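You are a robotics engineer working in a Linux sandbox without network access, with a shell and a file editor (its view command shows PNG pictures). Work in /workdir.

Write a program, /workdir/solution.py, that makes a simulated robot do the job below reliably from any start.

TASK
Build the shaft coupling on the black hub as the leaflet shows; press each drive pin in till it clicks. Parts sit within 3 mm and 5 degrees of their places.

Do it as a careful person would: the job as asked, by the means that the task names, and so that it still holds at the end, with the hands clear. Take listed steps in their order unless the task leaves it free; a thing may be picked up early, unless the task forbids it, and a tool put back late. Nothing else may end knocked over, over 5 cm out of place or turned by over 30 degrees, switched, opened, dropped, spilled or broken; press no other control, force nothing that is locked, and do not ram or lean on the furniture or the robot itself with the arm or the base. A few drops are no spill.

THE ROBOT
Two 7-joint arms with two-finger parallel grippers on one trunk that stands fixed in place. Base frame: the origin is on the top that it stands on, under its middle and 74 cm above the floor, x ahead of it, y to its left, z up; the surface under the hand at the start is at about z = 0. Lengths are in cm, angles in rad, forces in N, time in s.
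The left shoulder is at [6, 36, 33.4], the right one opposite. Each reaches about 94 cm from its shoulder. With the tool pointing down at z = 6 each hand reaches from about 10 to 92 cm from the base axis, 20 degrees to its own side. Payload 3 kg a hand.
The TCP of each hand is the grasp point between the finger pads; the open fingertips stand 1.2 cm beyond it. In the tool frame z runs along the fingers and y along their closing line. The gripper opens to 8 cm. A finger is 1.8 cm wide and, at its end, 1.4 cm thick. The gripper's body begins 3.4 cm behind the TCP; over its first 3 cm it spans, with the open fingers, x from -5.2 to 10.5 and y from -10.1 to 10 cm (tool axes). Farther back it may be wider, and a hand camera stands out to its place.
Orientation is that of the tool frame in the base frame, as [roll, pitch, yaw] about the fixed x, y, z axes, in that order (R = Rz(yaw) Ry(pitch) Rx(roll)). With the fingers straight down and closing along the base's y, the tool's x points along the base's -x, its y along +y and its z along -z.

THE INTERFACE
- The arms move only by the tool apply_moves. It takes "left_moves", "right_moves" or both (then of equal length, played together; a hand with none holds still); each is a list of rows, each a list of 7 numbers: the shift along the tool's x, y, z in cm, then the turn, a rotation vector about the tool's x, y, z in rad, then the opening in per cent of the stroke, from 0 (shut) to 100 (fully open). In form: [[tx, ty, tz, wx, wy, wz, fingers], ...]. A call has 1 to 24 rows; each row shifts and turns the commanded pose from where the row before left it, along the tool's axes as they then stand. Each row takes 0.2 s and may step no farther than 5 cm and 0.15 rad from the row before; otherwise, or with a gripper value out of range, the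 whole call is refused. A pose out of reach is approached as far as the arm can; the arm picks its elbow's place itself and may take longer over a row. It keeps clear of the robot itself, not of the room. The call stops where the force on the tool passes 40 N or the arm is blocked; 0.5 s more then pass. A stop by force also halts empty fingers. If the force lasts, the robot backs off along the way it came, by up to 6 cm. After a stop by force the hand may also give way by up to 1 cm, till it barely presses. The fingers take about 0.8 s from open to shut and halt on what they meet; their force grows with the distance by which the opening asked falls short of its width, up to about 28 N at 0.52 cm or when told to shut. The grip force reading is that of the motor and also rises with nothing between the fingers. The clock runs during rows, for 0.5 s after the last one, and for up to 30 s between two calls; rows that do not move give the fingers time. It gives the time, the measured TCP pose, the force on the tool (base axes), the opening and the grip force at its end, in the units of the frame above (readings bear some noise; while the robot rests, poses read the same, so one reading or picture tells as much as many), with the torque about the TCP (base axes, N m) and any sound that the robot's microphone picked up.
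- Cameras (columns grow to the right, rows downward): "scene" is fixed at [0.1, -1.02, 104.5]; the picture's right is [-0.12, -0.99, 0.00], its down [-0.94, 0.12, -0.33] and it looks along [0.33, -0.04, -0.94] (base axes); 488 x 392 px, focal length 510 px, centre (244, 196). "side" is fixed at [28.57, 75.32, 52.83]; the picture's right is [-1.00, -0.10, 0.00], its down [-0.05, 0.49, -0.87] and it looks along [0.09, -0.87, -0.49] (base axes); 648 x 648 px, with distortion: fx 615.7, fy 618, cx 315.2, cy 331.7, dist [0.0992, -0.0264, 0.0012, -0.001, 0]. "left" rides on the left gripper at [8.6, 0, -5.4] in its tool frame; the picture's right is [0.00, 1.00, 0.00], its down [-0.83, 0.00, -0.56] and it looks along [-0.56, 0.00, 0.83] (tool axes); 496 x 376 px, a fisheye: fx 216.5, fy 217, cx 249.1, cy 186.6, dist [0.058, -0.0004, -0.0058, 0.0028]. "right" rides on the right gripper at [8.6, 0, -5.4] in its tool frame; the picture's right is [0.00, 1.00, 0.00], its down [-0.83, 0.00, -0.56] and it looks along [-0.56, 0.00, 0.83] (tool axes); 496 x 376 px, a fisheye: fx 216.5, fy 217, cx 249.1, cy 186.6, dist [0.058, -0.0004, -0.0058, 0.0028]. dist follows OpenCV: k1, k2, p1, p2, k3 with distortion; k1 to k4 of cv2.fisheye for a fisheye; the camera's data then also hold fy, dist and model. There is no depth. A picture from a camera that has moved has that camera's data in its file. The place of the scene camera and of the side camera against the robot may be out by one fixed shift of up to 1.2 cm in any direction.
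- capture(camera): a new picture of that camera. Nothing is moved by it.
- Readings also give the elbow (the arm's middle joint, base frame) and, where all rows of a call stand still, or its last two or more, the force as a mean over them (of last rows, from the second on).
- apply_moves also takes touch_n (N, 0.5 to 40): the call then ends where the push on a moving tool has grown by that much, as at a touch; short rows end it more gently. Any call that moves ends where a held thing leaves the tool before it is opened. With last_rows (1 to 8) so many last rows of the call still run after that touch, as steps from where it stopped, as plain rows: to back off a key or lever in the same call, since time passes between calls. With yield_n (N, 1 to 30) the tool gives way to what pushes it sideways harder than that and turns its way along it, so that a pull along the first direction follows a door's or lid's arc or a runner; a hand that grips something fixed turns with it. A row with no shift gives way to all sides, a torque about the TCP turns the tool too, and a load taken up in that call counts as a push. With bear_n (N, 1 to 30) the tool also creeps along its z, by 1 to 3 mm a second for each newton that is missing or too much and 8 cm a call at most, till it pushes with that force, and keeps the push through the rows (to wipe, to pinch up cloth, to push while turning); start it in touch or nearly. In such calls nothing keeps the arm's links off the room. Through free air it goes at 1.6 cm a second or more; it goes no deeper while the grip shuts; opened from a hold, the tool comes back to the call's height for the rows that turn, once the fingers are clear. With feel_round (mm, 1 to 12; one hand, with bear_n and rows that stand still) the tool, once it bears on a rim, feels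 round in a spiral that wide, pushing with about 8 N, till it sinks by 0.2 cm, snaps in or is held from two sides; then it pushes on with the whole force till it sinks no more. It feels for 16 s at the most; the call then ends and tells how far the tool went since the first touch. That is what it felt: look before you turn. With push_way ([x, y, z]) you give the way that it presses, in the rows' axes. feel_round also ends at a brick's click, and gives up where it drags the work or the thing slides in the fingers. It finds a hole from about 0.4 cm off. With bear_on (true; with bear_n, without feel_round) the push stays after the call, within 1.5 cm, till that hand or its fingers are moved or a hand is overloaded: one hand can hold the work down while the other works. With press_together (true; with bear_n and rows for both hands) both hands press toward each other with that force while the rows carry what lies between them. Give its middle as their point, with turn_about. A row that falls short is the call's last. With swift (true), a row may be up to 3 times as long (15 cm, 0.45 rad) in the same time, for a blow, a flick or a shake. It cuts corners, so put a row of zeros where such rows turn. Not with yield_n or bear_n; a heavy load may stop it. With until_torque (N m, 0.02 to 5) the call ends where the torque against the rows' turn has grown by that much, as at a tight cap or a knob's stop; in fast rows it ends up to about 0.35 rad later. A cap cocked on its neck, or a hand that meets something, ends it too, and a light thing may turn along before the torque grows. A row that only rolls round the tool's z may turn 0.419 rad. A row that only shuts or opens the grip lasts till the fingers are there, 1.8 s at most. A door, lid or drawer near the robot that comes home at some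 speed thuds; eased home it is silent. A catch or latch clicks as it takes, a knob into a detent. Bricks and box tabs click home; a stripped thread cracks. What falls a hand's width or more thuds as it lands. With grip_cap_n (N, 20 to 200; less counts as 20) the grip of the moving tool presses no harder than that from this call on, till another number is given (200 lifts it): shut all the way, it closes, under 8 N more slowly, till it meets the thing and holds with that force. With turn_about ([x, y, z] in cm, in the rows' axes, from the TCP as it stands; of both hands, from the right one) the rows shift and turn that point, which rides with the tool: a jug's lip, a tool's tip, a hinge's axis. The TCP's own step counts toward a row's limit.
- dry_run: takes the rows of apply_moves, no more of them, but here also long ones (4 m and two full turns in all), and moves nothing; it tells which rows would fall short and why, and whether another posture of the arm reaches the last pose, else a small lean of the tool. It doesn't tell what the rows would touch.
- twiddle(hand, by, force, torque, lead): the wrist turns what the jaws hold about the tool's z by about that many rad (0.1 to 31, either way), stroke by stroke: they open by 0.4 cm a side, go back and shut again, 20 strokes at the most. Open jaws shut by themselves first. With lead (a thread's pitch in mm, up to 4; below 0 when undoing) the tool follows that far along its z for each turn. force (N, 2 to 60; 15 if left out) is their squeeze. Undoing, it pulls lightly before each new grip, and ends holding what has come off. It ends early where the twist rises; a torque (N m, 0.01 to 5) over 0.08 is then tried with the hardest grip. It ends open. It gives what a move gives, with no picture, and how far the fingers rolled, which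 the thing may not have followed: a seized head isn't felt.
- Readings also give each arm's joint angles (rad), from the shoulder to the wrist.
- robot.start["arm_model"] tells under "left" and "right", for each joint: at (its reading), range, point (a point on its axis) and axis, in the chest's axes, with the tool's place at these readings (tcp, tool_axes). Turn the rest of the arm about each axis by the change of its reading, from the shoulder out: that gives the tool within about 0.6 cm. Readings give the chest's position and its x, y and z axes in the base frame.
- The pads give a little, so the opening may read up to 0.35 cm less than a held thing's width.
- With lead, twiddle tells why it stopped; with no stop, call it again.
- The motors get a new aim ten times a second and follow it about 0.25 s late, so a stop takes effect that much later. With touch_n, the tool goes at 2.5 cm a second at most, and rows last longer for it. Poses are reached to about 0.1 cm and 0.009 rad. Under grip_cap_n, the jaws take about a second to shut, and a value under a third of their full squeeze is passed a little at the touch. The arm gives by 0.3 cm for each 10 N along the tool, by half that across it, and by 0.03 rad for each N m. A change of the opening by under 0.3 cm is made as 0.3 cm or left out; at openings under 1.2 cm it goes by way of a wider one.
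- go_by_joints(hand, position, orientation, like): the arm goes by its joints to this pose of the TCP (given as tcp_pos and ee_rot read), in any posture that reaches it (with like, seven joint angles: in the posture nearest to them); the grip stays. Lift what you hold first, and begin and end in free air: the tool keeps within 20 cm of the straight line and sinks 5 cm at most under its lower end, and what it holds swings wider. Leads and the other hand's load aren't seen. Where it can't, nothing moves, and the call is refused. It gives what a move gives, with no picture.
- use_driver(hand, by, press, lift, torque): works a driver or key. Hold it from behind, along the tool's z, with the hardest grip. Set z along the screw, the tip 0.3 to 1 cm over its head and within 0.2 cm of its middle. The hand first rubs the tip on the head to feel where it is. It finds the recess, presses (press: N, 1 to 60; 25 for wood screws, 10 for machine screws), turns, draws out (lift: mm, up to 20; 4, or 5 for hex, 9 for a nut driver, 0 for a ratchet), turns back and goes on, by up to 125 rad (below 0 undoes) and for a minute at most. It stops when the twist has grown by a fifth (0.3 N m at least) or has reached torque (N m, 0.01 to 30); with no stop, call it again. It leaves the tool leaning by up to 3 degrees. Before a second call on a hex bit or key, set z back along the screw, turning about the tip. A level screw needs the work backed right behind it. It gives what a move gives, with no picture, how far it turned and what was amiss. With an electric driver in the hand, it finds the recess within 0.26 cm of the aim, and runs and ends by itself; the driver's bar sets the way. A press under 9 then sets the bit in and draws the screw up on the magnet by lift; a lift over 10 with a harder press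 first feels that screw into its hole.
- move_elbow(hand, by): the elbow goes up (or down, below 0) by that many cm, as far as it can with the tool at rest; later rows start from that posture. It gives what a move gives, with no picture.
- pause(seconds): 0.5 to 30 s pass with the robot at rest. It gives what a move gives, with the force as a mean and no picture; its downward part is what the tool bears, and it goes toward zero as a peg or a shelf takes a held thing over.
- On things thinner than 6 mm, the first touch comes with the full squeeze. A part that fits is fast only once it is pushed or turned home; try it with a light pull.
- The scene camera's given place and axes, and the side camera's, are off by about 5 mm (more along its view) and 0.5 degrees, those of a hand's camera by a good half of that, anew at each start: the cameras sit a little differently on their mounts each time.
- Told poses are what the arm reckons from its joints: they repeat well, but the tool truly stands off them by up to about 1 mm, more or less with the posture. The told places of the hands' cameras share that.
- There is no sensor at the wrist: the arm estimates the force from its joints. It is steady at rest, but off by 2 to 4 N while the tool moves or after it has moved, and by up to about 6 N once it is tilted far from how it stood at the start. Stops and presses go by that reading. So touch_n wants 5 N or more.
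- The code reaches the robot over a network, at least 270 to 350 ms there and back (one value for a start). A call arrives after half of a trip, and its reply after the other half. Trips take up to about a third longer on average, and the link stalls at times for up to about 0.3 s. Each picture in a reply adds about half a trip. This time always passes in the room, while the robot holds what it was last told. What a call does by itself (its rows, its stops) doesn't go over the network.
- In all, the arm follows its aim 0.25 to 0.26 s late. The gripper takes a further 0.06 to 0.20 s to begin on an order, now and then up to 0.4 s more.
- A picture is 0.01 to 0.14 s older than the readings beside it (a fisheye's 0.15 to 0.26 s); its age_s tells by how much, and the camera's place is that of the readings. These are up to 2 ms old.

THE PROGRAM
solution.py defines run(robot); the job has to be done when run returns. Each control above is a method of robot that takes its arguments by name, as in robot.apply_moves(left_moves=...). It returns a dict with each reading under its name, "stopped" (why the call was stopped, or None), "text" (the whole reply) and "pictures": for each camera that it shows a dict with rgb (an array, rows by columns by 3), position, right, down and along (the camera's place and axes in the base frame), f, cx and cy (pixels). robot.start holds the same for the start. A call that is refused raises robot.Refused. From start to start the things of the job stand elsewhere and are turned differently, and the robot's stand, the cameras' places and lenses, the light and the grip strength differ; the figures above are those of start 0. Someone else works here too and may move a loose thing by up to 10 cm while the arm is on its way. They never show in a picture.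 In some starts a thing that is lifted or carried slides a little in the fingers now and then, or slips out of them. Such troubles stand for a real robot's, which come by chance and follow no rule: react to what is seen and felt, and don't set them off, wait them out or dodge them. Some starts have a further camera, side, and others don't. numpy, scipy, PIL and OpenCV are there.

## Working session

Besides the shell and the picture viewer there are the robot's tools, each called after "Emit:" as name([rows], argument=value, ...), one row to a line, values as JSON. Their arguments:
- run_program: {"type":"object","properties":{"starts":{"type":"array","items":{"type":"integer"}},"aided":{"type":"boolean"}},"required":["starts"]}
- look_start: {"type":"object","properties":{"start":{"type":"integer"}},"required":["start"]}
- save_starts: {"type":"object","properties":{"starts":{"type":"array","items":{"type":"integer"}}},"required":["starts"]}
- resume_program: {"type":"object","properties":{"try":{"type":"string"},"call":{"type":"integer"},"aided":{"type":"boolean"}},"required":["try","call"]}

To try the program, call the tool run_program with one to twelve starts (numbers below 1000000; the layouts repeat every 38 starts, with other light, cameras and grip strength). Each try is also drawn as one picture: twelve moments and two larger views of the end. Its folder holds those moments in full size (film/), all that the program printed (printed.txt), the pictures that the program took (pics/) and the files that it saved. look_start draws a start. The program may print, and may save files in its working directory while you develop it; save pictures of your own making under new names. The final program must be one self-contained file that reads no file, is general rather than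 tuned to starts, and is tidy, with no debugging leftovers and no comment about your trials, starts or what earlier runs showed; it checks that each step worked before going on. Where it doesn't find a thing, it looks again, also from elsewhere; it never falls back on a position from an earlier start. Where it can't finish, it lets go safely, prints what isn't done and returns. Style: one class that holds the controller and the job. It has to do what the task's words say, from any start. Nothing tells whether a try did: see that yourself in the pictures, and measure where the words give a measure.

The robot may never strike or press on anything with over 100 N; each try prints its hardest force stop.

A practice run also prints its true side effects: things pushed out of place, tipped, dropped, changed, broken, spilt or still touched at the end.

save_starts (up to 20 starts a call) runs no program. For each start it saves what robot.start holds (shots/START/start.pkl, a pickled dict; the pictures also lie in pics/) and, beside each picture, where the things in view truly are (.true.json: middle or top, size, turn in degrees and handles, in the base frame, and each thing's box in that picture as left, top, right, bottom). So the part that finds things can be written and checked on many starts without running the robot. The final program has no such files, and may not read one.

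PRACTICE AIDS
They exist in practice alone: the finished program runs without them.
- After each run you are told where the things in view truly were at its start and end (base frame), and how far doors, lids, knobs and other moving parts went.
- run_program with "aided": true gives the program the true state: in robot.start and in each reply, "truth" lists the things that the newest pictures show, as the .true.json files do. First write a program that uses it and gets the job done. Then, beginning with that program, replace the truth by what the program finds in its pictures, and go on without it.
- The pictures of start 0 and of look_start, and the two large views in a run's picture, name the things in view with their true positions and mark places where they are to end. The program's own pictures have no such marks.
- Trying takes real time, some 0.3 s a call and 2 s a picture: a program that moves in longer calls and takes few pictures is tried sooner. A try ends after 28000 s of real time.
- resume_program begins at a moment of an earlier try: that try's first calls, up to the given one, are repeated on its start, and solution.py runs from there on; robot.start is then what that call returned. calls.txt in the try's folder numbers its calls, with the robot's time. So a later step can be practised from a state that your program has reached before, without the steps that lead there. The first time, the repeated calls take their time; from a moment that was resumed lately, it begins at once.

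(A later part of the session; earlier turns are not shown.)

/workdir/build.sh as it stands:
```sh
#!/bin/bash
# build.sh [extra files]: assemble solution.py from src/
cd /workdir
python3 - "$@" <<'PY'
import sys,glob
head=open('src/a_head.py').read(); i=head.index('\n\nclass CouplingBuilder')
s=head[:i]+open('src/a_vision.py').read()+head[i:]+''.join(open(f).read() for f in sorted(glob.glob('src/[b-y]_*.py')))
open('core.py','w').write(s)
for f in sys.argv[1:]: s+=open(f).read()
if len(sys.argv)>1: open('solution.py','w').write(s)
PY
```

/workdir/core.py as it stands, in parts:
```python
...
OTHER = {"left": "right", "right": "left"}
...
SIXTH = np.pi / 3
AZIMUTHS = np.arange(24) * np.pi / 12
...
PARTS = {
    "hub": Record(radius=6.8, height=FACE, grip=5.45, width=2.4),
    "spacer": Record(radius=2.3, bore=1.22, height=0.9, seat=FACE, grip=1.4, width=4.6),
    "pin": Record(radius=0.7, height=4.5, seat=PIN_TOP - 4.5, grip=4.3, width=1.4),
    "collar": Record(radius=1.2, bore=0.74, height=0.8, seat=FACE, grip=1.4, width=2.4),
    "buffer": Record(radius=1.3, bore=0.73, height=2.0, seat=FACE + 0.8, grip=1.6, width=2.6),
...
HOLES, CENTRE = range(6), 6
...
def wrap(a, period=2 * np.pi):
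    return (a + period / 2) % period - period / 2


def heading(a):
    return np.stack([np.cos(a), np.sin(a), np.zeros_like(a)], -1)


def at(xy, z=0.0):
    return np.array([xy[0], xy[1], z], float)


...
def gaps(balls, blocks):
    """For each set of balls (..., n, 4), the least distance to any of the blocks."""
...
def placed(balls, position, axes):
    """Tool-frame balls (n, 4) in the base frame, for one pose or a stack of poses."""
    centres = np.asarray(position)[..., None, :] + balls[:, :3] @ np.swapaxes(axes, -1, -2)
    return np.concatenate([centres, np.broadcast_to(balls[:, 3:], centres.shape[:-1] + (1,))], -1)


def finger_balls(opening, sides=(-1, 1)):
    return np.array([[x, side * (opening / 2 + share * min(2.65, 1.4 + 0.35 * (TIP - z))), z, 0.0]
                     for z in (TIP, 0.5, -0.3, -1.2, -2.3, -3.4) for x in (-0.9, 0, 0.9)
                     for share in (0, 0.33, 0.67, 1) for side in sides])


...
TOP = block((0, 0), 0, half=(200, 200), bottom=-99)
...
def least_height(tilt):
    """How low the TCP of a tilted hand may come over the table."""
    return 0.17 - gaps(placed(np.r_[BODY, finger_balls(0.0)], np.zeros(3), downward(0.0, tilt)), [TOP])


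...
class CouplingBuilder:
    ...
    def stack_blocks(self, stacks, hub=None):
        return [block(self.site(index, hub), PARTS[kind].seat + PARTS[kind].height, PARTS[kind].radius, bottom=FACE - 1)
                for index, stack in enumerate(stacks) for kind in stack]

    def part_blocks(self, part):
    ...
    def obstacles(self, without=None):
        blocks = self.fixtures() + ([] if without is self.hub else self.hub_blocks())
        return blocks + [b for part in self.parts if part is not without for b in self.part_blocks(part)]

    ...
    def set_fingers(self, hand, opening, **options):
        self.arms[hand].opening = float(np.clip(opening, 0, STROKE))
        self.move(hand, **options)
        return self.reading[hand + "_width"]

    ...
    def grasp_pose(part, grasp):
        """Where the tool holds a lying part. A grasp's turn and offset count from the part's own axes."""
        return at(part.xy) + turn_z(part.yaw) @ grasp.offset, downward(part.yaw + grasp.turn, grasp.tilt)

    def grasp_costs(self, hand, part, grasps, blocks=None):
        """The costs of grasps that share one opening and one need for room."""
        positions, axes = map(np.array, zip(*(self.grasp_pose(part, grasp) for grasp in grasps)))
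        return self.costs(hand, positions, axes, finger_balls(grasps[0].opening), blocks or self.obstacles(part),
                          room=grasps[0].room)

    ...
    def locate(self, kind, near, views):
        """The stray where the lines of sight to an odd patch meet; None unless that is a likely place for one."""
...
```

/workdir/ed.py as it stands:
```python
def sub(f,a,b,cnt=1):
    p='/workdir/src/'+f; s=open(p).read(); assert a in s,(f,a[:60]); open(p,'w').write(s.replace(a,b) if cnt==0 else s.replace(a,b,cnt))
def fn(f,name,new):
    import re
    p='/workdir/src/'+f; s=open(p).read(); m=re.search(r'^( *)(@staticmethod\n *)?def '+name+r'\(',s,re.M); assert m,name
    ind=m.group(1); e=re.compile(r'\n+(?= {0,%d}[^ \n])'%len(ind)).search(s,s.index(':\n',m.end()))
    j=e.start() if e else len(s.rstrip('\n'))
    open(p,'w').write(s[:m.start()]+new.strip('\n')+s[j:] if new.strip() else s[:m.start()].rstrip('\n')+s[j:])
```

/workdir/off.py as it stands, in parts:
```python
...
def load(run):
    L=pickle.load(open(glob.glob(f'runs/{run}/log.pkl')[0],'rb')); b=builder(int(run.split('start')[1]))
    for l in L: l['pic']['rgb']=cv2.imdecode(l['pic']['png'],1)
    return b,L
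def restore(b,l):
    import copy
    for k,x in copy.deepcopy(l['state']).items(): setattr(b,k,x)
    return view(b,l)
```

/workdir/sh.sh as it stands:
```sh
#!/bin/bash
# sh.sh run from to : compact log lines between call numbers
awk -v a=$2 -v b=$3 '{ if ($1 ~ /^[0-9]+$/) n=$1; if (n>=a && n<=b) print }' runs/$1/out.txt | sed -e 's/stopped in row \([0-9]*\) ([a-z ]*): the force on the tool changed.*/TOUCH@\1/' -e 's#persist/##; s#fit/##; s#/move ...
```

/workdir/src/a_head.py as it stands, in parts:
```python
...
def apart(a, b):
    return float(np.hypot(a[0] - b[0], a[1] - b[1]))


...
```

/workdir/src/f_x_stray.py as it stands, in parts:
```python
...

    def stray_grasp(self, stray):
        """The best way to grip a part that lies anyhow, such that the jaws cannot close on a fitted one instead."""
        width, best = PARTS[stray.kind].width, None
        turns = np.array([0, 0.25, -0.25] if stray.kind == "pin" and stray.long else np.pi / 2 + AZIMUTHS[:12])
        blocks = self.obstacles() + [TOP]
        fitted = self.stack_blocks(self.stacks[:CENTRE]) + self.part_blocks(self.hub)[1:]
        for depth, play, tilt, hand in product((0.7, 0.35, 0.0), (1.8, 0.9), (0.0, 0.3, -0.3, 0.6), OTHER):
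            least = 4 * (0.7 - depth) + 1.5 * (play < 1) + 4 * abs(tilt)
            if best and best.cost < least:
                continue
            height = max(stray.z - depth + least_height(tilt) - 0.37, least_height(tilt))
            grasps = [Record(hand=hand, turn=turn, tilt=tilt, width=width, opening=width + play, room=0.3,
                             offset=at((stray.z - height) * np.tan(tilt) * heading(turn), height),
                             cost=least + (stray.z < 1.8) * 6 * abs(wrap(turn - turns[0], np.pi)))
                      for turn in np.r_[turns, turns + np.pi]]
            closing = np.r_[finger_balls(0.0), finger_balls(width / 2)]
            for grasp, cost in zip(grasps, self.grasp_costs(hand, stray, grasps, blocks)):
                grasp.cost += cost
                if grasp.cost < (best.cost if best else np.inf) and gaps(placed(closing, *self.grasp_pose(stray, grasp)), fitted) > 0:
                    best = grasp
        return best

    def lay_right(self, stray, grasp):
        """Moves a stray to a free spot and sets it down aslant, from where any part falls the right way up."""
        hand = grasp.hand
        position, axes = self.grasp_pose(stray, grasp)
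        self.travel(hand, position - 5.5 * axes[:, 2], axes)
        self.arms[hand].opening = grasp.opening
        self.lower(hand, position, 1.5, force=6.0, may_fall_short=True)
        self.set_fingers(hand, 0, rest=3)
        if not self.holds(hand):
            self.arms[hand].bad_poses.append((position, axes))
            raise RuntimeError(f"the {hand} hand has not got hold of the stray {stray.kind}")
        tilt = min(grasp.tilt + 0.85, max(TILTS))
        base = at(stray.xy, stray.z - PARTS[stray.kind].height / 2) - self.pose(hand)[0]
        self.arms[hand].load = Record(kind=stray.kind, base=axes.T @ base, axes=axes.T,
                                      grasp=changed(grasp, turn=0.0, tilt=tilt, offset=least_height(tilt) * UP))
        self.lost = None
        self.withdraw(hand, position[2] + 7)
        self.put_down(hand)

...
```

```bash
cd /workdir && ./sh.sh 022_start34 478 486 150 | grep -v "look.*PIC"; cat > t.py <<'E'
from off import *
import core,warnings; warnings.simplefilter('ignore')
class Q:
    def note(s,*a): pass
    def fitted(s,*a): return ''
for run,n,kind,near in (('022_start33',423,'collar',[30.6,-.6,2.5]),('022_start34',477,'collar',[24.9,7.8,2.5]),('022_start34',700,'collar',[27.7,8.1,2.5]),('022_start37',953,'buffer',[27.1,-1.9,2.5])):
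    b,L=load(run); b.robot=Q(); V=[restore(b,l) for l in [l for l in L if l['n']<=n][-4:]]
    s=b.locate(kind,np.array(near),V); d=s.xy-b.hub.xy
    print(run,'r',np.hypot(*d).round(2),'angle from pin',np.degrees(wrap(np.arctan2(d[1],d[0])-b.hub.yaw,SIXTH)).round(),'z',s.z.round(2),b.stacks)
    fitted = b.stack_blocks(b.stacks[:CENTRE]) + b.part_blocks(b.hub)[1:]; w=PARTS[kind].width
    for depth,play,tilt in product((0.7,.4,.2,0.0),(1.8,.9,.5),(0,.3,-.3,.6)):
        h=s.z-depth+least_height(tilt)-.17
        G=[Record(turn=t,tilt=tilt,opening=w+play,room=.3,offset=at((s.z-h)*np.tan(tilt)*heading(t),h)) for t in AZIMUTHS]
        c=np.minimum(*[b.grasp_costs(hand,s,G,b.obstacles()+[TOP]) for hand in OTHER])
        ok=[(int(np.degrees(wrap(g.turn+s.yaw-np.arctan2(d[1],d[0])))),float(gaps(placed(np.r_[finger_balls(0.),finger_balls(w/2)],*b.grasp_pose(s,g)),fitted).round(2))) for g,x in zip(G,c) if np.isfinite(x)]
        if ok: print('  ',depth,play,tilt,ok)
E
python3 t.py
```

```text
478 1054.9 persist/find_lost/rescue/rescue/lay_right/go r [24.06,5.31,10.74] F [-0.2,1.7,-2.9] w 3.95 0.0 [ 1.   0.2  0.1  2.7  0.1 -0.1 -0.2] 
479 1057.4 persist/find_lost/rescue/rescue/lay_right/lower r [24.5,6.4,6.92] F [-1.1,3.1,-0.7] w 4.23 0.2 
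480 1060.3 persist/find_lost/rescue/rescue/lay_right/lower r [24.65,6.82,5.45] F [-2.2,1.6,-0.2] w 4.23 0.0 
481 1062.3 persist/find_lost/rescue/rescue/lay_right/f r [24.47,6.93,5.51] F [-6.0,5.0,0.2] w 2.27 27.3 
482 1063.8 persist/find_lost/rescue/rescue/lay_right/withdraw r [23.87,4.75,12.43] F [0.0,2.7,-2.1] w 2.27 27.6 <collar [-0.26 -0.07  0.85] 30>
483 1066.5 persist/find_lost/rescue/rescue/lay_right/put_down/look_at/go r [51.18,-1.84,10.04] F [-0.9,3.9,-1.9] w 2.27 26.7 [0.6 0.6 0.  1.9 0.  1.  
485 1068.5 persist/find_lost/rescue/rescue/lay_right/put_down/go r [46.76,-4.44,6.8] F [0.4,2.7,-1.2] w 2.27 27.0 [0.6 0.6 0.  1.9 0.1 1.2 0.1] <colla
486 1071.3 persist/find_lost/rescue/rescue/lay_right/put_down/lower r [44.53,-5.69,2.65] F [0.4,3.6,1.1] w 2.27 27.0 <collar [-0.23  0.02  0.86] 19>
022_start33 r 3.01 angle from pin 11.0 z 4.63 [['pin', 'collar'], ['pin', 'collar'], ['pin'], ['pin'], ['pin'], ['pin'], ['spacer']]
   0.2 0.9 0.6 [(155, -0.51)]
   0.2 0.5 0.6 [(155, -0.51)]
   0.0 0.9 0.6 [(140, -0.37), (155, -0.47)]
   0.0 0.5 0.6 [(140, -0.37), (155, -0.47)]
022_start34 r 3.2 angle from pin 18.0 z 4.65 [['pin', 'collar'], ['pin'], ['pin'], ['pin'], ['pin'], [], ['spacer']]
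   0.7 1.8 0.3 [(171, -0.6)]
   0.7 1.8 -0.3 [(-8, -0.6)]
   0.7 1.8 0.6 [(156, -0.43), (171, -0.68)]
   0.7 0.9 0.6 [(156, -0.43)]
   0.4 1.8 0.3 [(171, -0.52)]
   0.4 1.8 -0.3 [(-8, -0.52)]
   0.4 1.8 0.6 [(156, -0.51), (171, -0.47)]
   0.4 0.9 0.6 [(141, -0.38), (156, -0.51)]
   0.4 0.5 0.6 [(141, -0.38)]
   0.2 1.8 0.3 [(156, -0.27), (171, -0.59)]
   0.2 1.8 -0.3 [(-23, -0.27), (-8, -0.59)]
   0.2 1.8 0.6 [(156, -0.49), (171, -0.57)]
   0.2 0.9 0.3 [(141, -0.11), (156, -0.27)]
   0.2 0.9 -0.3 [(-38, -0.11), (-23, -0.27)]
   0.2 0.9 0.6 [(141, -0.44), (156, -0.49)]
   0.2 0.5 0.3 [(141, -0.11)]
   0.2 0.5 -0.3 [(-38, -0.11)]
   0.2 0.5 0.6 [(141, -0.44)]
   0.0 1.8 0 [(-8, -0.16), (171, -0.16)]
   0.0 1.8 0.3 [(141, -0.16), (156, -0.33), (171, -0.65)]
   0.0 1.8 -0.3 [(-38, -0.16), (-23, -0.33), (-8, -0.65)]
   0.0 1.8 0.6 [(141, -0.44), (156, -0.4), (171, -0.59)]
   0.0 0.9 0.3 [(141, -0.16), (156, -0.33)]
   0.0 0.9 -0.3 [(-38, -0.16), (-23, -0.33)]
   0.0 0.9 0.6 [(141, -0.44), (156, -0.4)]
   0.0 0.5 0.3 [(141, -0.16)]
   0.0 0.5 -0.3 [(-38, -0.16)]
   0.0 0.5 0.6 [(141, -0.44)]
022_start34 r 3.17 angle from pin 25.0 z 4.44 [['pin', 'collar'], ['pin', 'collar'], ['pin', 'collar'], ['pin'], ['pin'], [], ['spacer']]
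   0.0 1.8 0.6 [(-126, -0.41)]
   0.0 0.9 0.6 [(128, 0.46)]
   0.0 0.5 0.6 [(128, 0.46)]
022_start37 r 4.58 angle from pin -0.0 z 4.69 [['pin', 'collar', 'buffer'], ['pin', 'collar', 'buffer'], ['pin', 'collar', 'buffer'], ['pin', 'collar', 'buffer'], ['pin', 'collar', 'buffer'], ['pin'], ['spacer']]
   0.7 0.9 0.3 [(-176, -0.66)]
   0.7 0.9 -0.3 [(3, -0.66)]
   0.7 0.9 0.6 [(-176, -0.58)]
   0.7 0.5 0.3 [(-176, -0.66)]
   0.7 0.5 -0.3 [(3, -0.66)]
   0.7 0.5 0.6 [(168, -0.59), (-176, -0.58)]
   0.4 1.8 0.6 [(-176, -0.67)]
   0.4 0.9 0.3 [(-176, -0.61)]
   0.4 0.9 -0.3 [(3, -0.61)]
   0.4 0.9 0.6 [(-176, -0.67)]
   0.4 0.5 0.3 [(-176, -0.61)]
   0.4 0.5 -0.3 [(3, -0.61)]
   0.4 0.5 0.6 [(168, -0.65), (-176, -0.67), (-161, -0.68)]
   0.2 1.8 0.6 [(-176, -0.57)]
   0.2 0.9 0.3 [(-176, -0.63)]
   0.2 0.9 -0.3 [(3, -0.63)]
   0.2 0.9 0.6 [(168, -0.55), (-176, -0.57)]
   0.2 0.5 0.3 [(-176, -0.63)]
   0.2 0.5 -0.3 [(3, -0.63)]
   0.2 0.5 0.6 [(168, -0.55), (-176, -0.57), (-161, -0.58)]
   0.0 1.8 0.6 [(-176, -0.57)]
   0.0 0.9 0.3 [(-176, -0.67), (108, -0.57)]
   0.0 0.9 -0.3 [(-71, -0.57), (3, -0.67)]
   0.0 0.9 0.6 [(168, -0.57), (-176, -0.57), (-161, -0.57)]
   0.0 0.5 0.3 [(-176, -0.67), (-101, -0.62), (108, -0.57)]
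   0.0 0.5 -0.3 [(-71, -0.57), (3, -0.67), (78, -0.62)]
   0.0 0.5 0.6 [(168, -0.57), (-176, -0.57), (-161, -0.57), (-146, -0.57)]
```

```bash
cd /workdir && cat > t2.py <<'E'
from ed import *
fn('f_x_stray.py','stray_grasp','''    def stray_grasp(self, stray):
        """The best way to grip a part that lies anyhow, such that the jaws cannot close on a fitted one instead."""
        width, best = PARTS[stray.kind].width, None
        turns = np.array([0, 0.25, -0.25] if stray.kind == "pin" and stray.long else np.pi / 2 + AZIMUTHS[:12])
        blocks = self.obstacles() + [TOP]
        as_wide = [[kind for kind in stack if PARTS[kind].width > width - 0.6] for stack in self.stacks[:CENTRE]]
        fitted = self.stack_blocks(as_wide) + self.part_blocks(self.hub)[1:]
        for depth, play, tilt, hand in product((0.9, 0.65, 0.4, 0.15), (1.8, 0.9), (0.0, 0.3, -0.3, 0.6), OTHER):
            least = 4 * (0.9 - depth) + 1.5 * (play < 1) + 4 * abs(tilt)
            if best and best.cost < least:
                continue
            height = least_height(tilt) + max(stray.z - depth - 0.17, 0)
            grasps = [Record(hand=hand, turn=turn, tilt=tilt, width=width, opening=width + play, room=0.3,
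                             offset=at((stray.z - height) * np.tan(tilt) * heading(turn), height),
                             cost=least + (stray.z < 1.8) * 6 * abs(wrap(turn - turns[0], np.pi)))
                      for turn in np.r_[turns, turns + np.pi]]
            for grasp, cost in zip(grasps, self.grasp_costs(hand, stray, grasps, blocks)):
                grasp.cost += cost
                between = placed(finger_balls(0.0), *self.grasp_pose(stray, grasp))
                if grasp.cost < (best.cost if best else np.inf) and gaps(between, fitted) > 0:
                    best = grasp
        return best
''')
sub('f_x_stray.py','''        self.set_fingers(hand, 0, rest=3)
''','''        among_pins = apart(stray.xy, self.hub.xy) < PARTS["hub"].radius
        self.set_fingers(hand, grasp.width - 0.6 if among_pins else 0, rest=3)
''')
E
python3 t2.py; ./build.sh proxy.py exp_drop.py; python3 -c "import solution"
```

```text
(no output)
```

Emit:
run_program(starts=[47,49,56,69,70,71,72,73,74,75,76,80], aided=true)

```text
start 47: the program ran to its end; ended at 1893 s after 877 calls; force stops 1, the hardest at 40 N; side effects: none; picture: runs/023_start47/film.png
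truly, at the start (base frame, cm): driving hub middle [16.6, 19.1, 2.7], turned 114.0 degrees; brass collar middle [21.5, -1.9, 0.4], turned -170.0 degrees; rubber buffer middle [24.6, -19.1, 1.0], turned 10.0 degrees; brass collar middle [42.7, -9.0, 0.4], turned -53.0 degrees; rubber buffer middle [13.4, -11.4, 1.0], turned 51.0 degrees; brass collar middle [28.5, -1.3, 0.4], turned -13.0 degrees; rubber buffer middle [39.5, -4.1, 1.0], turned 154.0 degrees; brass collar middle [44.8, -2.7, 0.4], turned 9.0 degrees; rubber buffer middle [10.1, -18.3, 1.0], turned -156.0 degrees; brass collar middle [56.7, 36.6, 0.4], turned -127.0 degrees; rubber buffer middle [24.3, -29.8, 1.0], turned -178.0 degrees; brass collar middle [50.9, 6.3, 0.4], turned 26.0 degrees; rubber buffer middle [33.7, -5.1, 1.0], turned 160.0 degrees; nylon spacer middle [50.9, -7.6, 0.5], turned -157.0 degrees; driven hub middle [43.2, -20.4, 2.3], turned 12.0 degrees; drive pin middle [38.2, 2.8, 0.7], turned 152.0 degrees
truly, at the end (base frame, cm): driving hub middle [22.5, 9.9, 2.7], turned 114.0 degrees; brass collar middle [27.1, 9.5, 4.2], turned 96.0 degrees; rubber buffer middle [17.8, 10.4, 5.6], turned 161.0 degrees; brass collar middle [17.7, 10.4, 4.2], turned -17.0 degrees; rubber buffer middle [20.5, 14.2, 5.6], turned 90.0 degrees; brass collar middle [25.2, 13.8, 4.2], turned -94.0 degrees; rubber buffer middle [25.2, 13.8, 5.6], turned 70.0 degrees; brass collar middle [20.5, 14.2, 4.2], turned 155.0 degrees; rubber buffer middle [19.7, 6.1, 5.6], turned -139.0 degrees; brass collar middle [24.4, 5.7, 4.2], turned 133.0 degrees; rubber buffer middle [24.4, 5.7, 5.6], turned -37.0 degrees; brass collar middle [19.7, 6.1, 4.2], turned -108.0 degrees; rubber buffer middle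 [27.1, 9.5, 5.6], turned -50.0 degrees; nylon spacer middle [22.4, 10.0, 4.3], turned 70.0 degrees; driven hub middle [22.5, 10.0, 7.0], turned -5.0 degrees; drive pin middle [25.2, 13.8, 4.6], turned 57.0 degrees
The coupling is built.

start 49: the program ran to its end; ended at 6348 s after 2836 calls; force stops 1, the hardest at 40 N; side effects: none; picture: runs/023_start49/film.png
truly, at the start (base frame, cm): driving hub middle [16.9, 0.9, 2.7], turned -86.0 degrees; brass collar middle [30.3, 8.3, 0.4], turned -123.0 degrees; rubber buffer middle [29.9, -16.6, 1.0], turned 152.0 degrees; brass collar middle [41.2, -0.1, 0.4], turned -82.0 degrees; rubber buffer middle [47.8, -9.2, 1.0], turned 75.0 degrees; brass collar middle [15.3, 20.0, 0.4], turned 85.0 degrees; rubber buffer middle [31.0, -5.4, 1.0], turned 110.0 degrees; brass collar middle [36.8, 32.6, 0.4], turned -42.0 degrees; rubber buffer middle [35.8, -8.8, 1.0], turned -14.0 degrees; brass collar middle [20.2, 37.3, 0.4], turned 161.0 degrees; rubber buffer middle [23.7, -16.8, 1.0], turned 174.0 degrees; brass collar middle [45.7, 34.1, 0.4], turned 134.0 degrees; rubber buffer middle [9.4, -16.9, 1.0], turned 50.0 degrees; nylon spacer middle [11.4, 12.8, 0.5], turned -82.0 degrees; driven hub middle [45.7, -31.4, 2.3], turned -31.0 degrees; drive pin middle [42.4, 8.1, 0.7], turned -132.0 degrees
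truly, at the end (base frame, cm): driving hub middle [21.5, 0.3, 2.7], turned -83.0 degrees; brass collar middle [30.3, 8.3, 0.4], turned -123.0 degrees; rubber buffer middle [29.9, -16.6, 1.0], turned 152.0 degrees; brass collar middle [41.2, -0.1, 0.4], turned -82.0 degrees; rubber buffer middle [47.8, -9.2, 1.0], turned 75.0 degrees; brass collar middle [15.3, 20.0, 0.4], turned 85.0 degrees; rubber buffer middle [31.0, -5.4, 1.0], turned 110.0 degrees; brass collar middle [36.8, 32.6, 0.4], turned -42.0 degrees; rubber buffer middle [35.8, -8.8, 1.0], turned -14.0 degrees; brass collar middle [20.2, 37.3, 0.4], turned 161.0 degrees; rubber buffer middle [23.7, -16.8, 1.0], turned 174.0 degrees; brass collar middle [45.7, 34.1, 0.4], turned 134.0 degrees; rubber buffer middle [9.4, -16.9, 1.0], turned 50.0 degrees; nylon spacer middle [21.4, 0.3, 4.3], turned 174.0 degrees; driven hub middle [38.1, -28.0, 2.3], turned 90.0 degrees; drive pin middle [20.9, 5.0, 4.6], turned 94.0 degrees
GAVEUP fit fails 14 times over ('pin', 5)
Giving up: fit fails 14 times over
Not fitted: pin, collar, collar, collar, collar, collar, collar, buffer, buffer, buffer, buffer, buffer, buffer, cover

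start 56: the program ran to its end; ended at 2198 s after 1065 calls; force stops 0; side effects: none; picture: runs/023_start56/film.png
truly, at the start (base frame, cm): driving hub middle [24.4, 2.5, 2.7], turned 165.0 degrees; brass collar middle [49.1, 5.6, 0.4], turned -62.0 degrees; rubber buffer middle [34.0, -9.9, 1.0], turned -106.0 degrees; brass collar middle [45.7, 27.1, 0.4], turned 147.0 degrees; rubber buffer middle [23.4, -20.4, 1.0], turned 143.0 degrees; brass collar middle [43.9, 36.1, 0.4], turned 127.0 degrees; rubber buffer middle [40.0, -1.8, 1.0], turned -59.0 degrees; brass collar middle [21.9, 17.6, 0.4], turned 122.0 degrees; rubber buffer middle [35.8, 8.9, 1.0], turned 97.0 degrees; brass collar middle [40.3, 6.4, 0.4], turned -103.0 degrees; rubber buffer middle [18.3, -18.9, 1.0], turned 122.0 degrees; brass collar middle [48.7, 33.5, 0.4], turned -12.0 degrees; rubber buffer middle [22.8, -27.9, 1.0], turned 104.0 degrees; nylon spacer middle [37.4, -16.4, 0.5], turned 94.0 degrees; driven hub middle [45.1, -27.9, 2.3], turned -94.0 degrees; drive pin middle [24.0, 30.0, 0.7], turned 44.0 degrees
truly, at the end (base frame, cm): driving hub middle [24.2, 2.4, 2.7], turned 165.0 degrees; brass collar middle [23.0, 6.9, 4.2], turned -179.0 degrees; rubber buffer middle [27.6, 5.7, 5.6], turned -25.0 degrees; brass collar middle [19.7, 3.6, 4.2], turned 74.0 degrees; rubber buffer middle [19.7, 3.6, 5.6], turned 6.0 degrees; brass collar middle [20.8, -0.9, 4.2], turned -26.0 degrees; rubber buffer middle [23.0, 6.9, 5.6], turned 58.0 degrees; brass collar middle [27.6, 5.7, 4.2], turned 125.0 degrees; rubber buffer middle [28.7, 1.1, 5.6], turned -120.0 degrees; brass collar middle [28.7, 1.1, 4.2], turned -90.0 degrees; rubber buffer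 middle [20.8, -0.9, 5.6], turned -104.0 degrees; brass collar middle [25.4, -2.2, 4.2], turned 62.0 degrees; rubber buffer middle [25.4, -2.2, 5.6], turned 27.0 degrees; nylon spacer middle [24.2, 2.4, 4.3], turned -163.0 degrees; driven hub middle [24.2, 2.3, 7.0], turned 105.0 degrees; drive pin middle [19.7, 3.6, 4.6], turned 156.0 degrees
The coupling is built.

start 69: the program ran to its end; ended at 2268 s after 1090 calls; force stops 0; side effects: none; picture: runs/023_start69/film.png
truly, at the start (base frame, cm): driving hub middle [28.4, -3.2, 2.7], turned -97.0 degrees; brass collar middle [23.3, 11.0, 0.4], turned 95.0 degrees; rubber buffer middle [39.7, -8.5, 1.0], turned 55.0 degrees; brass collar middle [48.2, -4.1, 0.4], turned -33.0 degrees; rubber buffer middle [45.7, -17.2, 1.0], turned -149.0 degrees; brass collar middle [51.8, 24.7, 0.4], turned -45.0 degrees; rubber buffer middle [40.4, -20.4, 1.0], turned 41.0 degrees; brass collar middle [44.5, 26.1, 0.4], turned 132.0 degrees; rubber buffer middle [28.9, -19.0, 1.0], turned 52.0 degrees; brass collar middle [16.1, 18.6, 0.4], turned -34.0 degrees; rubber buffer middle [13.8, -21.2, 1.0], turned -64.0 degrees; brass collar middle [10.0, -0.4, 0.4], turned 64.0 degrees; rubber buffer middle [36.0, -14.6, 1.0], turned -90.0 degrees; nylon spacer middle [14.7, -7.6, 0.5], turned 164.0 degrees; driven hub middle [42.9, -38.4, 2.3], turned 50.0 degrees; drive pin middle [26.6, 8.1, 0.7], turned 23.0 degrees
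truly, at the end (base frame, cm): driving hub middle [28.3, -3.3, 2.7], turned -97.0 degrees; brass collar middle [32.6, -1.4, 4.2], turned -118.0 degrees; rubber buffer middle [32.6, -1.4, 5.6], turned -71.0 degrees; brass collar middle [28.8, 1.4, 4.2], turned 47.0 degrees; rubber buffer middle [27.7, -7.9, 5.6], turned 158.0 degrees; brass collar middle [24.0, -5.0, 4.2], turned 69.0 degrees; rubber buffer middle [23.9, -5.1, 5.6], turned -142.0 degrees; brass collar middle [24.6, -0.4, 4.2], turned 170.0 degrees; rubber buffer middle [24.6, -0.4, 5.6], turned -88.0 degrees; brass collar middle [32.0, -6.2, 4.2], turned -18.0 degrees; rubber buffer middle [40.1, 10.9, 1.0], turned -45.0 degrees; brass collar middle [27.7, -7.9, 4.2], turned 42.0 degrees; rubber buffer middle [28.8, 1.3, 5.6], turned -142.0 degrees; nylon spacer middle [28.2, -3.2, 4.3], turned -42.0 degrees; driven hub middle [42.9, -38.4, 2.3], turned 50.0 degrees; drive pin middle [23.9, -5.1, 4.6], turned -98.0 degrees
GAVEUP fit fails 14 times over ('buffer', 5)
Giving up: fit fails 14 times over
Not fitted: buffer, cover

start 70: the program ran to its end; ended at 1221 s after 597 calls; force stops 0; side effects: none; picture: runs/023_start70/film.png
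truly, at the start (base frame, cm): driving hub middle [32.8, 0.1, 2.7], turned -90.0 degrees; brass collar middle [21.5, 29.0, 0.4], turned -81.0 degrees; rubber buffer middle [21.2, 11.4, 1.0], turned -109.0 degrees; brass collar middle [29.4, 22.5, 0.4], turned 178.0 degrees; rubber buffer middle [25.0, -14.3, 1.0], turned -101.0 degrees; brass collar middle [25.0, 18.7, 0.4], turned -95.0 degrees; rubber buffer middle [30.3, -27.7, 1.0], turned -116.0 degrees; brass collar middle [63.7, 32.7, 0.4], turned 134.0 degrees; rubber buffer middle [22.1, -23.7, 1.0], turned -139.0 degrees; brass collar middle [52.5, 30.0, 0.4], turned 70.0 degrees; rubber buffer middle [35.9, 12.0, 1.0], turned 54.0 degrees; brass collar middle [48.3, -1.3, 0.4], turned -163.0 degrees; rubber buffer middle [17.8, 1.6, 1.0], turned 104.0 degrees; nylon spacer middle [50.4, -30.3, 0.5], turned -62.0 degrees; driven hub middle [48.3, -12.2, 2.3], turned -87.0 degrees; drive pin middle [52.0, 21.5, 0.7], turned 173.0 degrees
truly, at the end (base frame, cm): driving hub middle [32.8, 0.0, 2.7], turned -92.0 degrees; brass collar middle [32.7, -4.7, 4.2], turned -153.0 degrees; rubber buffer middle [28.8, 2.5, 5.6], turned -37.0 degrees; brass collar middle [33.0, 4.7, 4.2], turned 85.0 degrees; rubber buffer middle [33.0, 4.7, 5.6], turned 22.0 degrees; brass collar middle [36.9, 2.2, 4.2], turned -158.0 degrees; rubber buffer middle [28.7, -2.2, 5.6], turned 7.0 degrees; brass collar middle [28.7, -2.2, 4.2], turned 87.0 degrees; rubber buffer middle [32.7, -4.7, 5.6], turned 5.0 degrees; brass collar middle [28.8, 2.5, 4.2], turned 53.0 degrees; rubber buffer middle [36.8, -2.5, 5.6], turned 99.0 degrees; brass collar middle [36.8, -2.5, 4.2], turned -60.0 degrees; rubber buffer middle [36.9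, 2.2, 5.6], turned 179.0 degrees; nylon spacer middle [32.8, 0.0, 4.3], turned -3.0 degrees; driven hub middle [32.8, 0.0, 7.0], turned -92.0 degrees; drive pin middle [36.9, 2.2, 4.6], turned 41.0 degrees
The coupling is built.

start 71: the program ran to its end; ended at 1495 s after 714 calls; force stops 0; side effects: none; picture: runs/023_start71/film.png
truly, at the start (base frame, cm): driving hub middle [32.9, -0.4, 2.7], turned -179.0 degrees; brass collar middle [45.4, 27.0, 0.4], turned -11.0 degrees; rubber buffer middle [27.8, -31.1, 1.0], turned 69.0 degrees; brass collar middle [36.6, 40.4, 0.4], turned 70.0 degrees; rubber buffer middle [35.2, 10.1, 1.0], turned 33.0 degrees; brass collar middle [51.6, 14.3, 0.4], turned -86.0 degrees; rubber buffer middle [47.5, -3.3, 1.0], turned 56.0 degrees; brass collar middle [47.0, 17.6, 0.4], turned -26.0 degrees; rubber buffer middle [41.2, 17.6, 1.0], turned 50.0 degrees; brass collar middle [28.9, 37.5, 0.4], turned 25.0 degrees; rubber buffer middle [27.5, -13.6, 1.0], turned -49.0 degrees; brass collar middle [43.7, -8.7, 0.4], turned -65.0 degrees; rubber buffer middle [19.1, -25.2, 1.0], turned 42.0 degrees; nylon spacer middle [17.7, 17.0, 0.5], turned 137.0 degrees; driven hub middle [44.3, -21.6, 2.3], turned -81.0 degrees; drive pin middle [51.9, 30.0, 0.7], turned 113.0 degrees
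truly, at the end (base frame, cm): driving hub middle [32.9, -0.3, 2.7], turned -179.0 degrees; brass collar middle [28.2, -0.4, 4.2], turned 155.0 degrees; rubber buffer middle [30.6, -4.5, 5.6], turned -129.0 degrees; brass collar middle [35.4, -4.4, 4.2], turned -154.0 degrees; rubber buffer middle [37.6, -0.3, 5.6], turned 168.0 degrees; brass collar middle [30.5, 3.7, 4.2], turned 17.0 degrees; rubber buffer middle [30.5, 3.7, 5.6], turned 20.0 degrees; brass collar middle [35.2, 3.8, 4.2], turned -131.0 degrees; rubber buffer middle [28.2, -0.5, 5.6], turned 98.0 degrees; brass collar middle [30.7, -4.4, 4.2], turned 74.0 degrees; rubber buffer middle [35.2, 3.8, 5.6], turned -63.0 degrees; brass collar middle [37.7, -0.3, 4.2], turned 146.0 degrees; rubber buffer middle [35.3, -4.3, 5.6], turned 164.0 degrees; nylon spacer middle [32.9, -0.4, 4.3], turned -72.0 degrees; driven hub middle [32.9, -0.3, 7.0], turned -59.0 degrees; drive pin middle [28.2, -0.4, 4.6], turned -179.0 degrees
The coupling is built.

start 72: the program ran to its end; ended at 2426 s after 1153 calls; force stops 0; side effects: none; picture: runs/023_start72/film.png
truly, at the start (base frame, cm): driving hub middle [25.0, 10.3, 2.7], turned -115.0 degrees; brass collar middle [59.7, 37.2, 0.4], turned 4.0 degrees; rubber buffer middle [17.0, -12.8, 1.0], turned -109.0 degrees; brass collar middle [45.6, 52.4, 0.4], turned -147.0 degrees; rubber buffer middle [39.0, 7.5, 1.0], turned 41.0 degrees; brass collar middle [17.9, 24.1, 0.4], turned -152.0 degrees; rubber buffer middle [15.1, -6.3, 1.0], turned -3.0 degrees; brass collar middle [22.5, 34.3, 0.4], turned -38.0 degrees; rubber buffer middle [41.0, 23.3, 1.0], turned 75.0 degrees; brass collar middle [22.9, 23.8, 0.4],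 turned 119.0 degrees; rubber buffer middle [47.8, 21.4, 1.0], turned -34.0 degrees; brass collar middle [38.1, 46.4, 0.4], turned -64.0 degrees; rubber buffer middle [39.4, -0.4, 1.0], turned -163.0 degrees; nylon spacer middle [51.0, 29.3, 0.5], turned -54.0 degrees; driven hub middle [45.9, -13.1, 2.3], turned 88.0 degrees; drive pin middle [24.2, 41.3, 0.7], turned 165.0 degrees
truly, at the end (base frame, cm): driving hub middle [25.1, 10.3, 2.7], turned -116.0 degrees; brass collar middle [27.7, 6.4, 4.2], turned 8.0 degrees; rubber buffer middle [27.7, 6.4, 5.6], turned -26.0 degrees; brass collar middle [23.0, 6.0, 4.2], turned 53.0 degrees; rubber buffer middle [27.1, 14.5, 5.6], turned 141.0 degrees; brass collar middle [22.4, 14.1, 4.2], turned -33.0 degrees; rubber buffer middle [23.0, 6.1, 5.6], turned 92.0 degrees; brass collar middle [20.4, 9.9, 4.2], turned -99.0 degrees; rubber buffer middle [22.4, 14.1, 5.6], turned 66.0 degrees; brass collar middle [27.1, 14.5, 4.2], turned 124.0 degrees; rubber buffer middle [20.4, 9.9, 5.6], turned 50.0 degrees; brass collar middle [29.7, 10.6, 4.2], turned -26.0 degrees; rubber buffer middle [29.7, 10.6, 5.6], turned -10.0 degrees; nylon spacer middle [25.1, 10.3, 4.3], turned 151.0 degrees; driven hub middle [25.0, 10.3, 7.0], turned -175.0 degrees; drive pin middle [27.7, 6.4, 4.6], turned 14.0 degrees
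The coupling is built.

start 73: the program ran to its end; ended at 957 s after 412 calls; force stops 0; side effects: none; picture: runs/023_start73/film.png
truly, at the start (base frame, cm): driving hub middle [22.9, 0.2, 2.7], turned 160.0 degrees; brass collar middle [43.3, 25.6, 0.4], turned -63.0 degrees; rubber buffer middle [41.1, -8.9, 1.0], turned -31.0 degrees; brass collar middle [38.9, 16.3, 0.4], turned -16.0 degrees; rubber buffer middle [38.4, -36.1, 1.0], turned 64.0 degrees; brass collar middle [17.6, -13.9, 0.4], turned 42.0 degrees; rubber buffer middle [6.8, -19.0, 1.0], turned 122.0 degrees; brass collar middle [47.7, 15.6, 0.4], turned 103.0 degrees; rubber buffer middle [40.4, -1.2, 1.0], turned 31.0 degrees; brass collar middle [11.3, 25.2, 0.4], turned 125.0 degrees; rubber buffer middle [24.3, -24.8, 1.0], turned 10.0 degrees; brass collar middle [12.1, 20.0, 0.4], turned 175.0 degrees; rubber buffer middle [19.6, -29.7, 1.0], turned -151.0 degrees; nylon spacer middle [46.5, -0.3, 0.5], turned -91.0 degrees; driven hub middle [37.5, -20.3, 2.3], turned -87.0 degrees; drive pin middle [16.6, 13.9, 0.7], turned -101.0 degrees
truly, at the end (base frame, cm): driving hub middle [22.9, 0.2, 2.7], turned 161.0 degrees; brass collar middle [43.3, 25.6, 0.4], turned -63.0 degrees; rubber buffer middle [41.1, -8.9, 1.0], turned -31.0 degrees; brass collar middle [38.9, 16.3, 0.4], turned -16.0 degrees; rubber buffer middle [38.4, -36.1, 1.0], turned 64.0 degrees; brass collar middle [17.6, -13.9, 0.4], turned 42.0 degrees; rubber buffer middle [6.8, -19.0, 1.0], turned 122.0 degrees; brass collar middle [47.7, 15.6, 0.4], turned 103.0 degrees; rubber buffer middle [40.4, -1.2, 1.0], turned 31.0 degrees; brass collar middle [11.3, 25.2, 0.4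], turned 125.0 degrees; rubber buffer middle [24.3, -24.8, 1.0], turned 10.0 degrees; brass collar middle [12.1, 20.0, 0.4], turned 175.0 degrees; rubber buffer middle [19.6, -29.7, 1.0], turned -151.0 degrees; nylon spacer middle [22.9, 0.2, 4.3], turned 116.0 degrees; driven hub middle [37.5, -20.3, 2.3], turned -87.0 degrees; drive pin middle [27.4, -1.3, 4.6], turned -11.0 degrees
GAVEUP fit fails 14 times over ('pin', 5)
Giving up: fit fails 14 times over
Not fitted: pin, collar, collar, collar, collar, collar, collar, buffer, buffer, buffer, buffer, buffer, buffer, cover

start 74: the program ran to its end; ended at 5126 s after 2338 calls; force stops 0; side effects: none; picture: runs/023_start74/film.png
truly, at the start (base frame, cm): driving hub middle [29.8, 9.0, 2.7], turned -90.0 degrees; brass collar middle [48.6, 31.7, 0.4], turned -140.0 degrees; rubber buffer middle [25.8, -12.0, 1.0], turned 54.0 degrees; brass collar middle [20.3, 25.8, 0.4], turned -28.0 degrees; rubber buffer middle [40.9, 2.4, 1.0], turned 43.0 degrees; brass collar middle [17.5, 42.3, 0.4], turned -25.0 degrees; rubber buffer middle [22.1, -0.9, 1.0], turned -180.0 degrees; brass collar middle [63.9, 42.7, 0.4], turned 158.0 degrees; rubber buffer middle [11.4, -17.1, 1.0], turned -73.0 degrees; brass collar middle [40.3, 44.3, 0.4], turned 118.0 degrees; rubber buffer middle [46.4, -0.4, 1.0], turned 169.0 degrees; brass collar middle [14.8, 23.3, 0.4], turned -165.0 degrees; rubber buffer middle [12.9, -1.1, 1.0], turned -76.0 degrees; nylon spacer middle [50.0, 21.0, 0.5], turned -80.0 degrees; driven hub middle [44.4, -18.3, 2.3], turned -173.0 degrees; drive pin middle [41.6, 13.7, 0.7], turned -76.0 degrees
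truly, at the end (base frame, cm): driving hub middle [29.7, 8.9, 2.7], turned -88.0 degrees; brass collar middle [48.6, 31.7, 0.4], turned -140.0 degrees; rubber buffer middle [25.8, -12.0, 1.0], turned 54.0 degrees; brass collar middle [20.3, 25.8, 0.4], turned -28.0 degrees; rubber buffer middle [40.9, 2.4, 1.0], turned 43.0 degrees; brass collar middle [17.5, 42.3, 0.4], turned -25.0 degrees; rubber buffer middle [22.1, -0.9, 1.0], turned -180.0 degrees; brass collar middle [63.9, 42.7, 0.4], turned 158.0 degrees; rubber buffer middle [11.4, -17.1, 1.0], turned -73.0 degrees; brass collar middle [40.3, 44.3, 0.4], turned 118.0 degrees; rubber buffer middle [46.4, -0.4, 1.0], turned 169.0 degrees; brass collar middle [14.8, 23.3, 0.4], turned -165.0 degrees; rubber buffer middle [12.9, -1.1, 1.0], turned -76.0 degrees; nylon spacer middle [29.7, 8.9, 4.3], turned 42.0 degrees; driven hub middle [37.9, -16.1, 2.3], turned -30.0 degrees; drive pin middle [33.9, 6.7, 4.6], turned -33.0 degrees
GAVEUP fit fails 14 times over ('pin', 5)
Giving up: fit fails 14 times over
Not fitted: pin, collar, collar, collar, collar, collar, collar, buffer, buffer, buffer, buffer, buffer, buffer, cover

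start 75: the program ran to its end; ended at 1880 s after 866 calls; force stops 1, the hardest at 40 N; side effects: none; picture: runs/023_start75/film.png
truly, at the start (base frame, cm): driving hub middle [25.3, 1.9, 2.7], turned -175.0 degrees; brass collar middle [17.1, 22.3, 0.4], turned -57.0 degrees; rubber buffer middle [19.8, -29.1, 1.0], turned 22.0 degrees; brass collar middle [18.9, 17.1, 0.4], turned -58.0 degrees; rubber buffer middle [15.3, -13.3, 1.0], turned 75.0 degrees; brass collar middle [52.0, 36.4, 0.4], turned -51.0 degrees; rubber buffer middle [50.7, -11.5, 1.0], turned 80.0 degrees; brass collar middle [50.5, 22.5, 0.4], turned -34.0 degrees; rubber buffer middle [24.6, -22.2, 1.0], turned -120.0 degrees; brass collar middle [43.2, 27.4, 0.4], turned 139.0 degrees; rubber buffer middle [27.2, 18.4, 1.0], turned -95.0 degrees; brass collar middle [49.8, 31.4, 0.4], turned 47.0 degrees; rubber buffer middle [40.0, -6.2, 1.0], turned -88.0 degrees; nylon spacer middle [36.9, -12.5, 0.5], turned -137.0 degrees; driven hub middle [37.7, -29.4, 2.3], turned 108.0 degrees; drive pin middle [40.3, 4.0, 0.7], turned -28.0 degrees
truly, at the end (base frame, cm): driving hub middle [25.4, 1.8, 2.7], turned -176.0 degrees; brass collar middle [28.0, -2.1, 4.2], turned -8.0 degrees; rubber buffer middle [28.0, -2.0, 5.6], turned 28.0 degrees; brass collar middle [30.0, 2.2, 4.2], turned -129.0 degrees; rubber buffer middle [22.7, 5.7, 5.6], turned 109.0 degrees; brass collar middle [23.3, -2.4, 4.2], turned -106.0 degrees; rubber buffer middle [23.3, -2.4, 5.6], turned -12.0 degrees; brass collar middle [22.8, 5.7, 4.2], turned 84.0 degrees; rubber buffer middle [20.6, 1.5, 5.6], turned -116.0 degrees; brass collar middle [27.4, 6.1, 4.2], turned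 83.0 degrees; rubber buffer middle [30.1, 2.2, 5.6], turned -122.0 degrees; brass collar middle [20.6, 1.5, 4.2], turned -70.0 degrees; rubber buffer middle [27.4, 6.0, 5.6], turned -69.0 degrees; nylon spacer middle [25.4, 1.9, 4.3], turned -116.0 degrees; driven hub middle [25.3, 1.8, 7.0], turned 64.0 degrees; drive pin middle [30.1, 2.2, 4.6], turned 18.0 degrees
The coupling is built.

start 76: the program ran to its end; ended at 1638 s after 766 calls; force stops 0; side effects: none; picture: runs/023_start76/film.png
truly, at the start (base frame, cm): driving hub middle [27.9, -8.6, 2.7], turned 179.0 degrees; brass collar middle [58.8, 23.9, 0.4], turned -175.0 degrees; rubber buffer middle [33.0, -21.9, 1.0], turned 19.0 degrees; brass collar middle [18.8, 7.5, 0.4], turned -17.0 degrees; rubber buffer middle [49.8, -15.9, 1.0], turned -127.0 degrees; brass collar middle [44.7, -28.5, 0.4], turned 44.0 degrees; rubber buffer middle [28.2, -20.0, 1.0], turned -169.0 degrees; brass collar middle [44.2, 10.4, 0.4], turned -134.0 degrees; rubber buffer middle [13.5, -20.5, 1.0], turned -105.0 degrees; brass collar middle [42.5, 28.2, 0.4], turned 177.0 degrees; rubber buffer middle [23.1, -28.8, 1.0], turned 177.0 degrees; brass collar middle [17.1, 16.1, 0.4], turned 65.0 degrees; rubber buffer middle [37.7, -18.9, 1.0], turned 92.0 degrees; nylon spacer middle [51.7, -5.0, 0.5], turned 2.0 degrees; driven hub middle [38.9, -42.6, 2.3], turned -101.0 degrees; drive pin middle [41.8, -2.5, 0.7], turned -170.0 degrees
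truly, at the end (base frame, cm): driving hub middle [28.0, -8.7, 2.7], turned 180.0 degrees; brass collar middle [30.3, -12.8, 4.2], turned 169.0 degrees; rubber buffer middle [30.4, -4.6, 5.6], turned 34.0 degrees; brass collar middle [30.4, -4.6, 4.2], turned -166.0 degrees; rubber buffer middle [23.3, -8.6, 5.6], turned 76.0 degrees; brass collar middle [25.7, -4.6, 4.2], turned 148.0 degrees; rubber buffer middle [32.7, -8.7, 5.6], turned 73.0 degrees; brass collar middle [32.7, -8.7, 4.2], turned -120.0 degrees; rubber buffer middle [25.6, -12.7, 5.6], turned -165.0 degrees; brass collar middle [25.6, -12.7, 4.2], turned 147.0 degrees; rubber buffer middle [30.3, -12.8, 5.6], turned -31.0 degrees; brass collar middle [23.3, -8.6, 4.2], turned 46.0 degrees; rubber buffer middle [25.7, -4.6, 5.6], turned 91.0 degrees; nylon spacer middle [28.0, -8.7, 4.3], turned 136.0 degrees; driven hub middle [28.0, -8.7, 7.0], turned 179.0 degrees; drive pin middle [32.7, -8.7, 4.6], turned 1.0 degrees
The coupling is built.

start 80: the program ran to its end; ended at 1388 s after 644 calls; force stops 0; side effects: none; picture: runs/023_start80/film.png
truly, at the start (base frame, cm): driving hub middle [29.0, 5.4, 2.7], turned 32.0 degrees; brass collar middle [51.3, 30.3, 0.4], turned -121.0 degrees; rubber buffer middle [27.4, -8.4, 1.0], turned -62.0 degrees; brass collar middle [45.1, 24.9, 0.4], turned 136.0 degrees; rubber buffer middle [36.3, -33.1, 1.0], turned -114.0 degrees; brass collar middle [50.5, 7.3, 0.4], turned 8.0 degrees; rubber buffer middle [29.8, -28.5, 1.0], turned 3.0 degrees; brass collar middle [24.9, 23.2, 0.4], turned -69.0 degrees; rubber buffer middle [42.1, 2.8, 1.0], turned 0.0 degrees; brass collar middle [30.4, 35.0, 0.4], turned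 -28.0 degrees; rubber buffer middle [51.1, -7.1, 1.0], turned -149.0 degrees; brass collar middle [57.9, 27.8, 0.4], turned -135.0 degrees; rubber buffer middle [17.0, -12.2, 1.0], turned 166.0 degrees; nylon spacer middle [42.9, -4.5, 0.5], turned -163.0 degrees; driven hub middle [39.8, -17.3, 2.3], turned -93.0 degrees; drive pin middle [43.5, 39.0, 0.7], turned 7.0 degrees
truly, at the end (base frame, cm): driving hub middle [29.0, 5.3, 2.7], turned 33.0 degrees; brass collar middle [25.0, 2.7, 4.2], turned -119.0 degrees; rubber buffer middle [32.9, 7.9, 5.6], turned 123.0 degrees; brass collar middle [28.7, 10.0, 4.2], turned 48.0 degrees; rubber buffer middle [29.2, 0.6, 5.6], turned -125.0 degrees; brass collar middle [32.9, 7.8, 4.2], turned 25.0 degrees; rubber buffer middle [25.0, 2.8, 5.6], turned 6.0 degrees; brass collar middle [33.1, 3.1, 4.2], turned 111.0 degrees; rubber buffer middle [33.1, 3.2, 5.6], turned -177.0 degrees; brass collar middle [24.7, 7.5, 4.2], turned -129.0 degrees; rubber buffer middle [24.7, 7.4, 5.6], turned 45.0 degrees; brass collar middle [29.2, 0.6, 4.2], turned 33.0 degrees; rubber buffer middle [28.7, 10.0, 5.6], turned -72.0 degrees; nylon spacer middle [29.0, 5.3, 4.3], turned -15.0 degrees; driven hub middle [28.9, 5.4, 7.0], turned -146.0 degrees; drive pin middle [25.0, 2.8, 4.6], turned -146.0 degrees
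The coupling is built.
```

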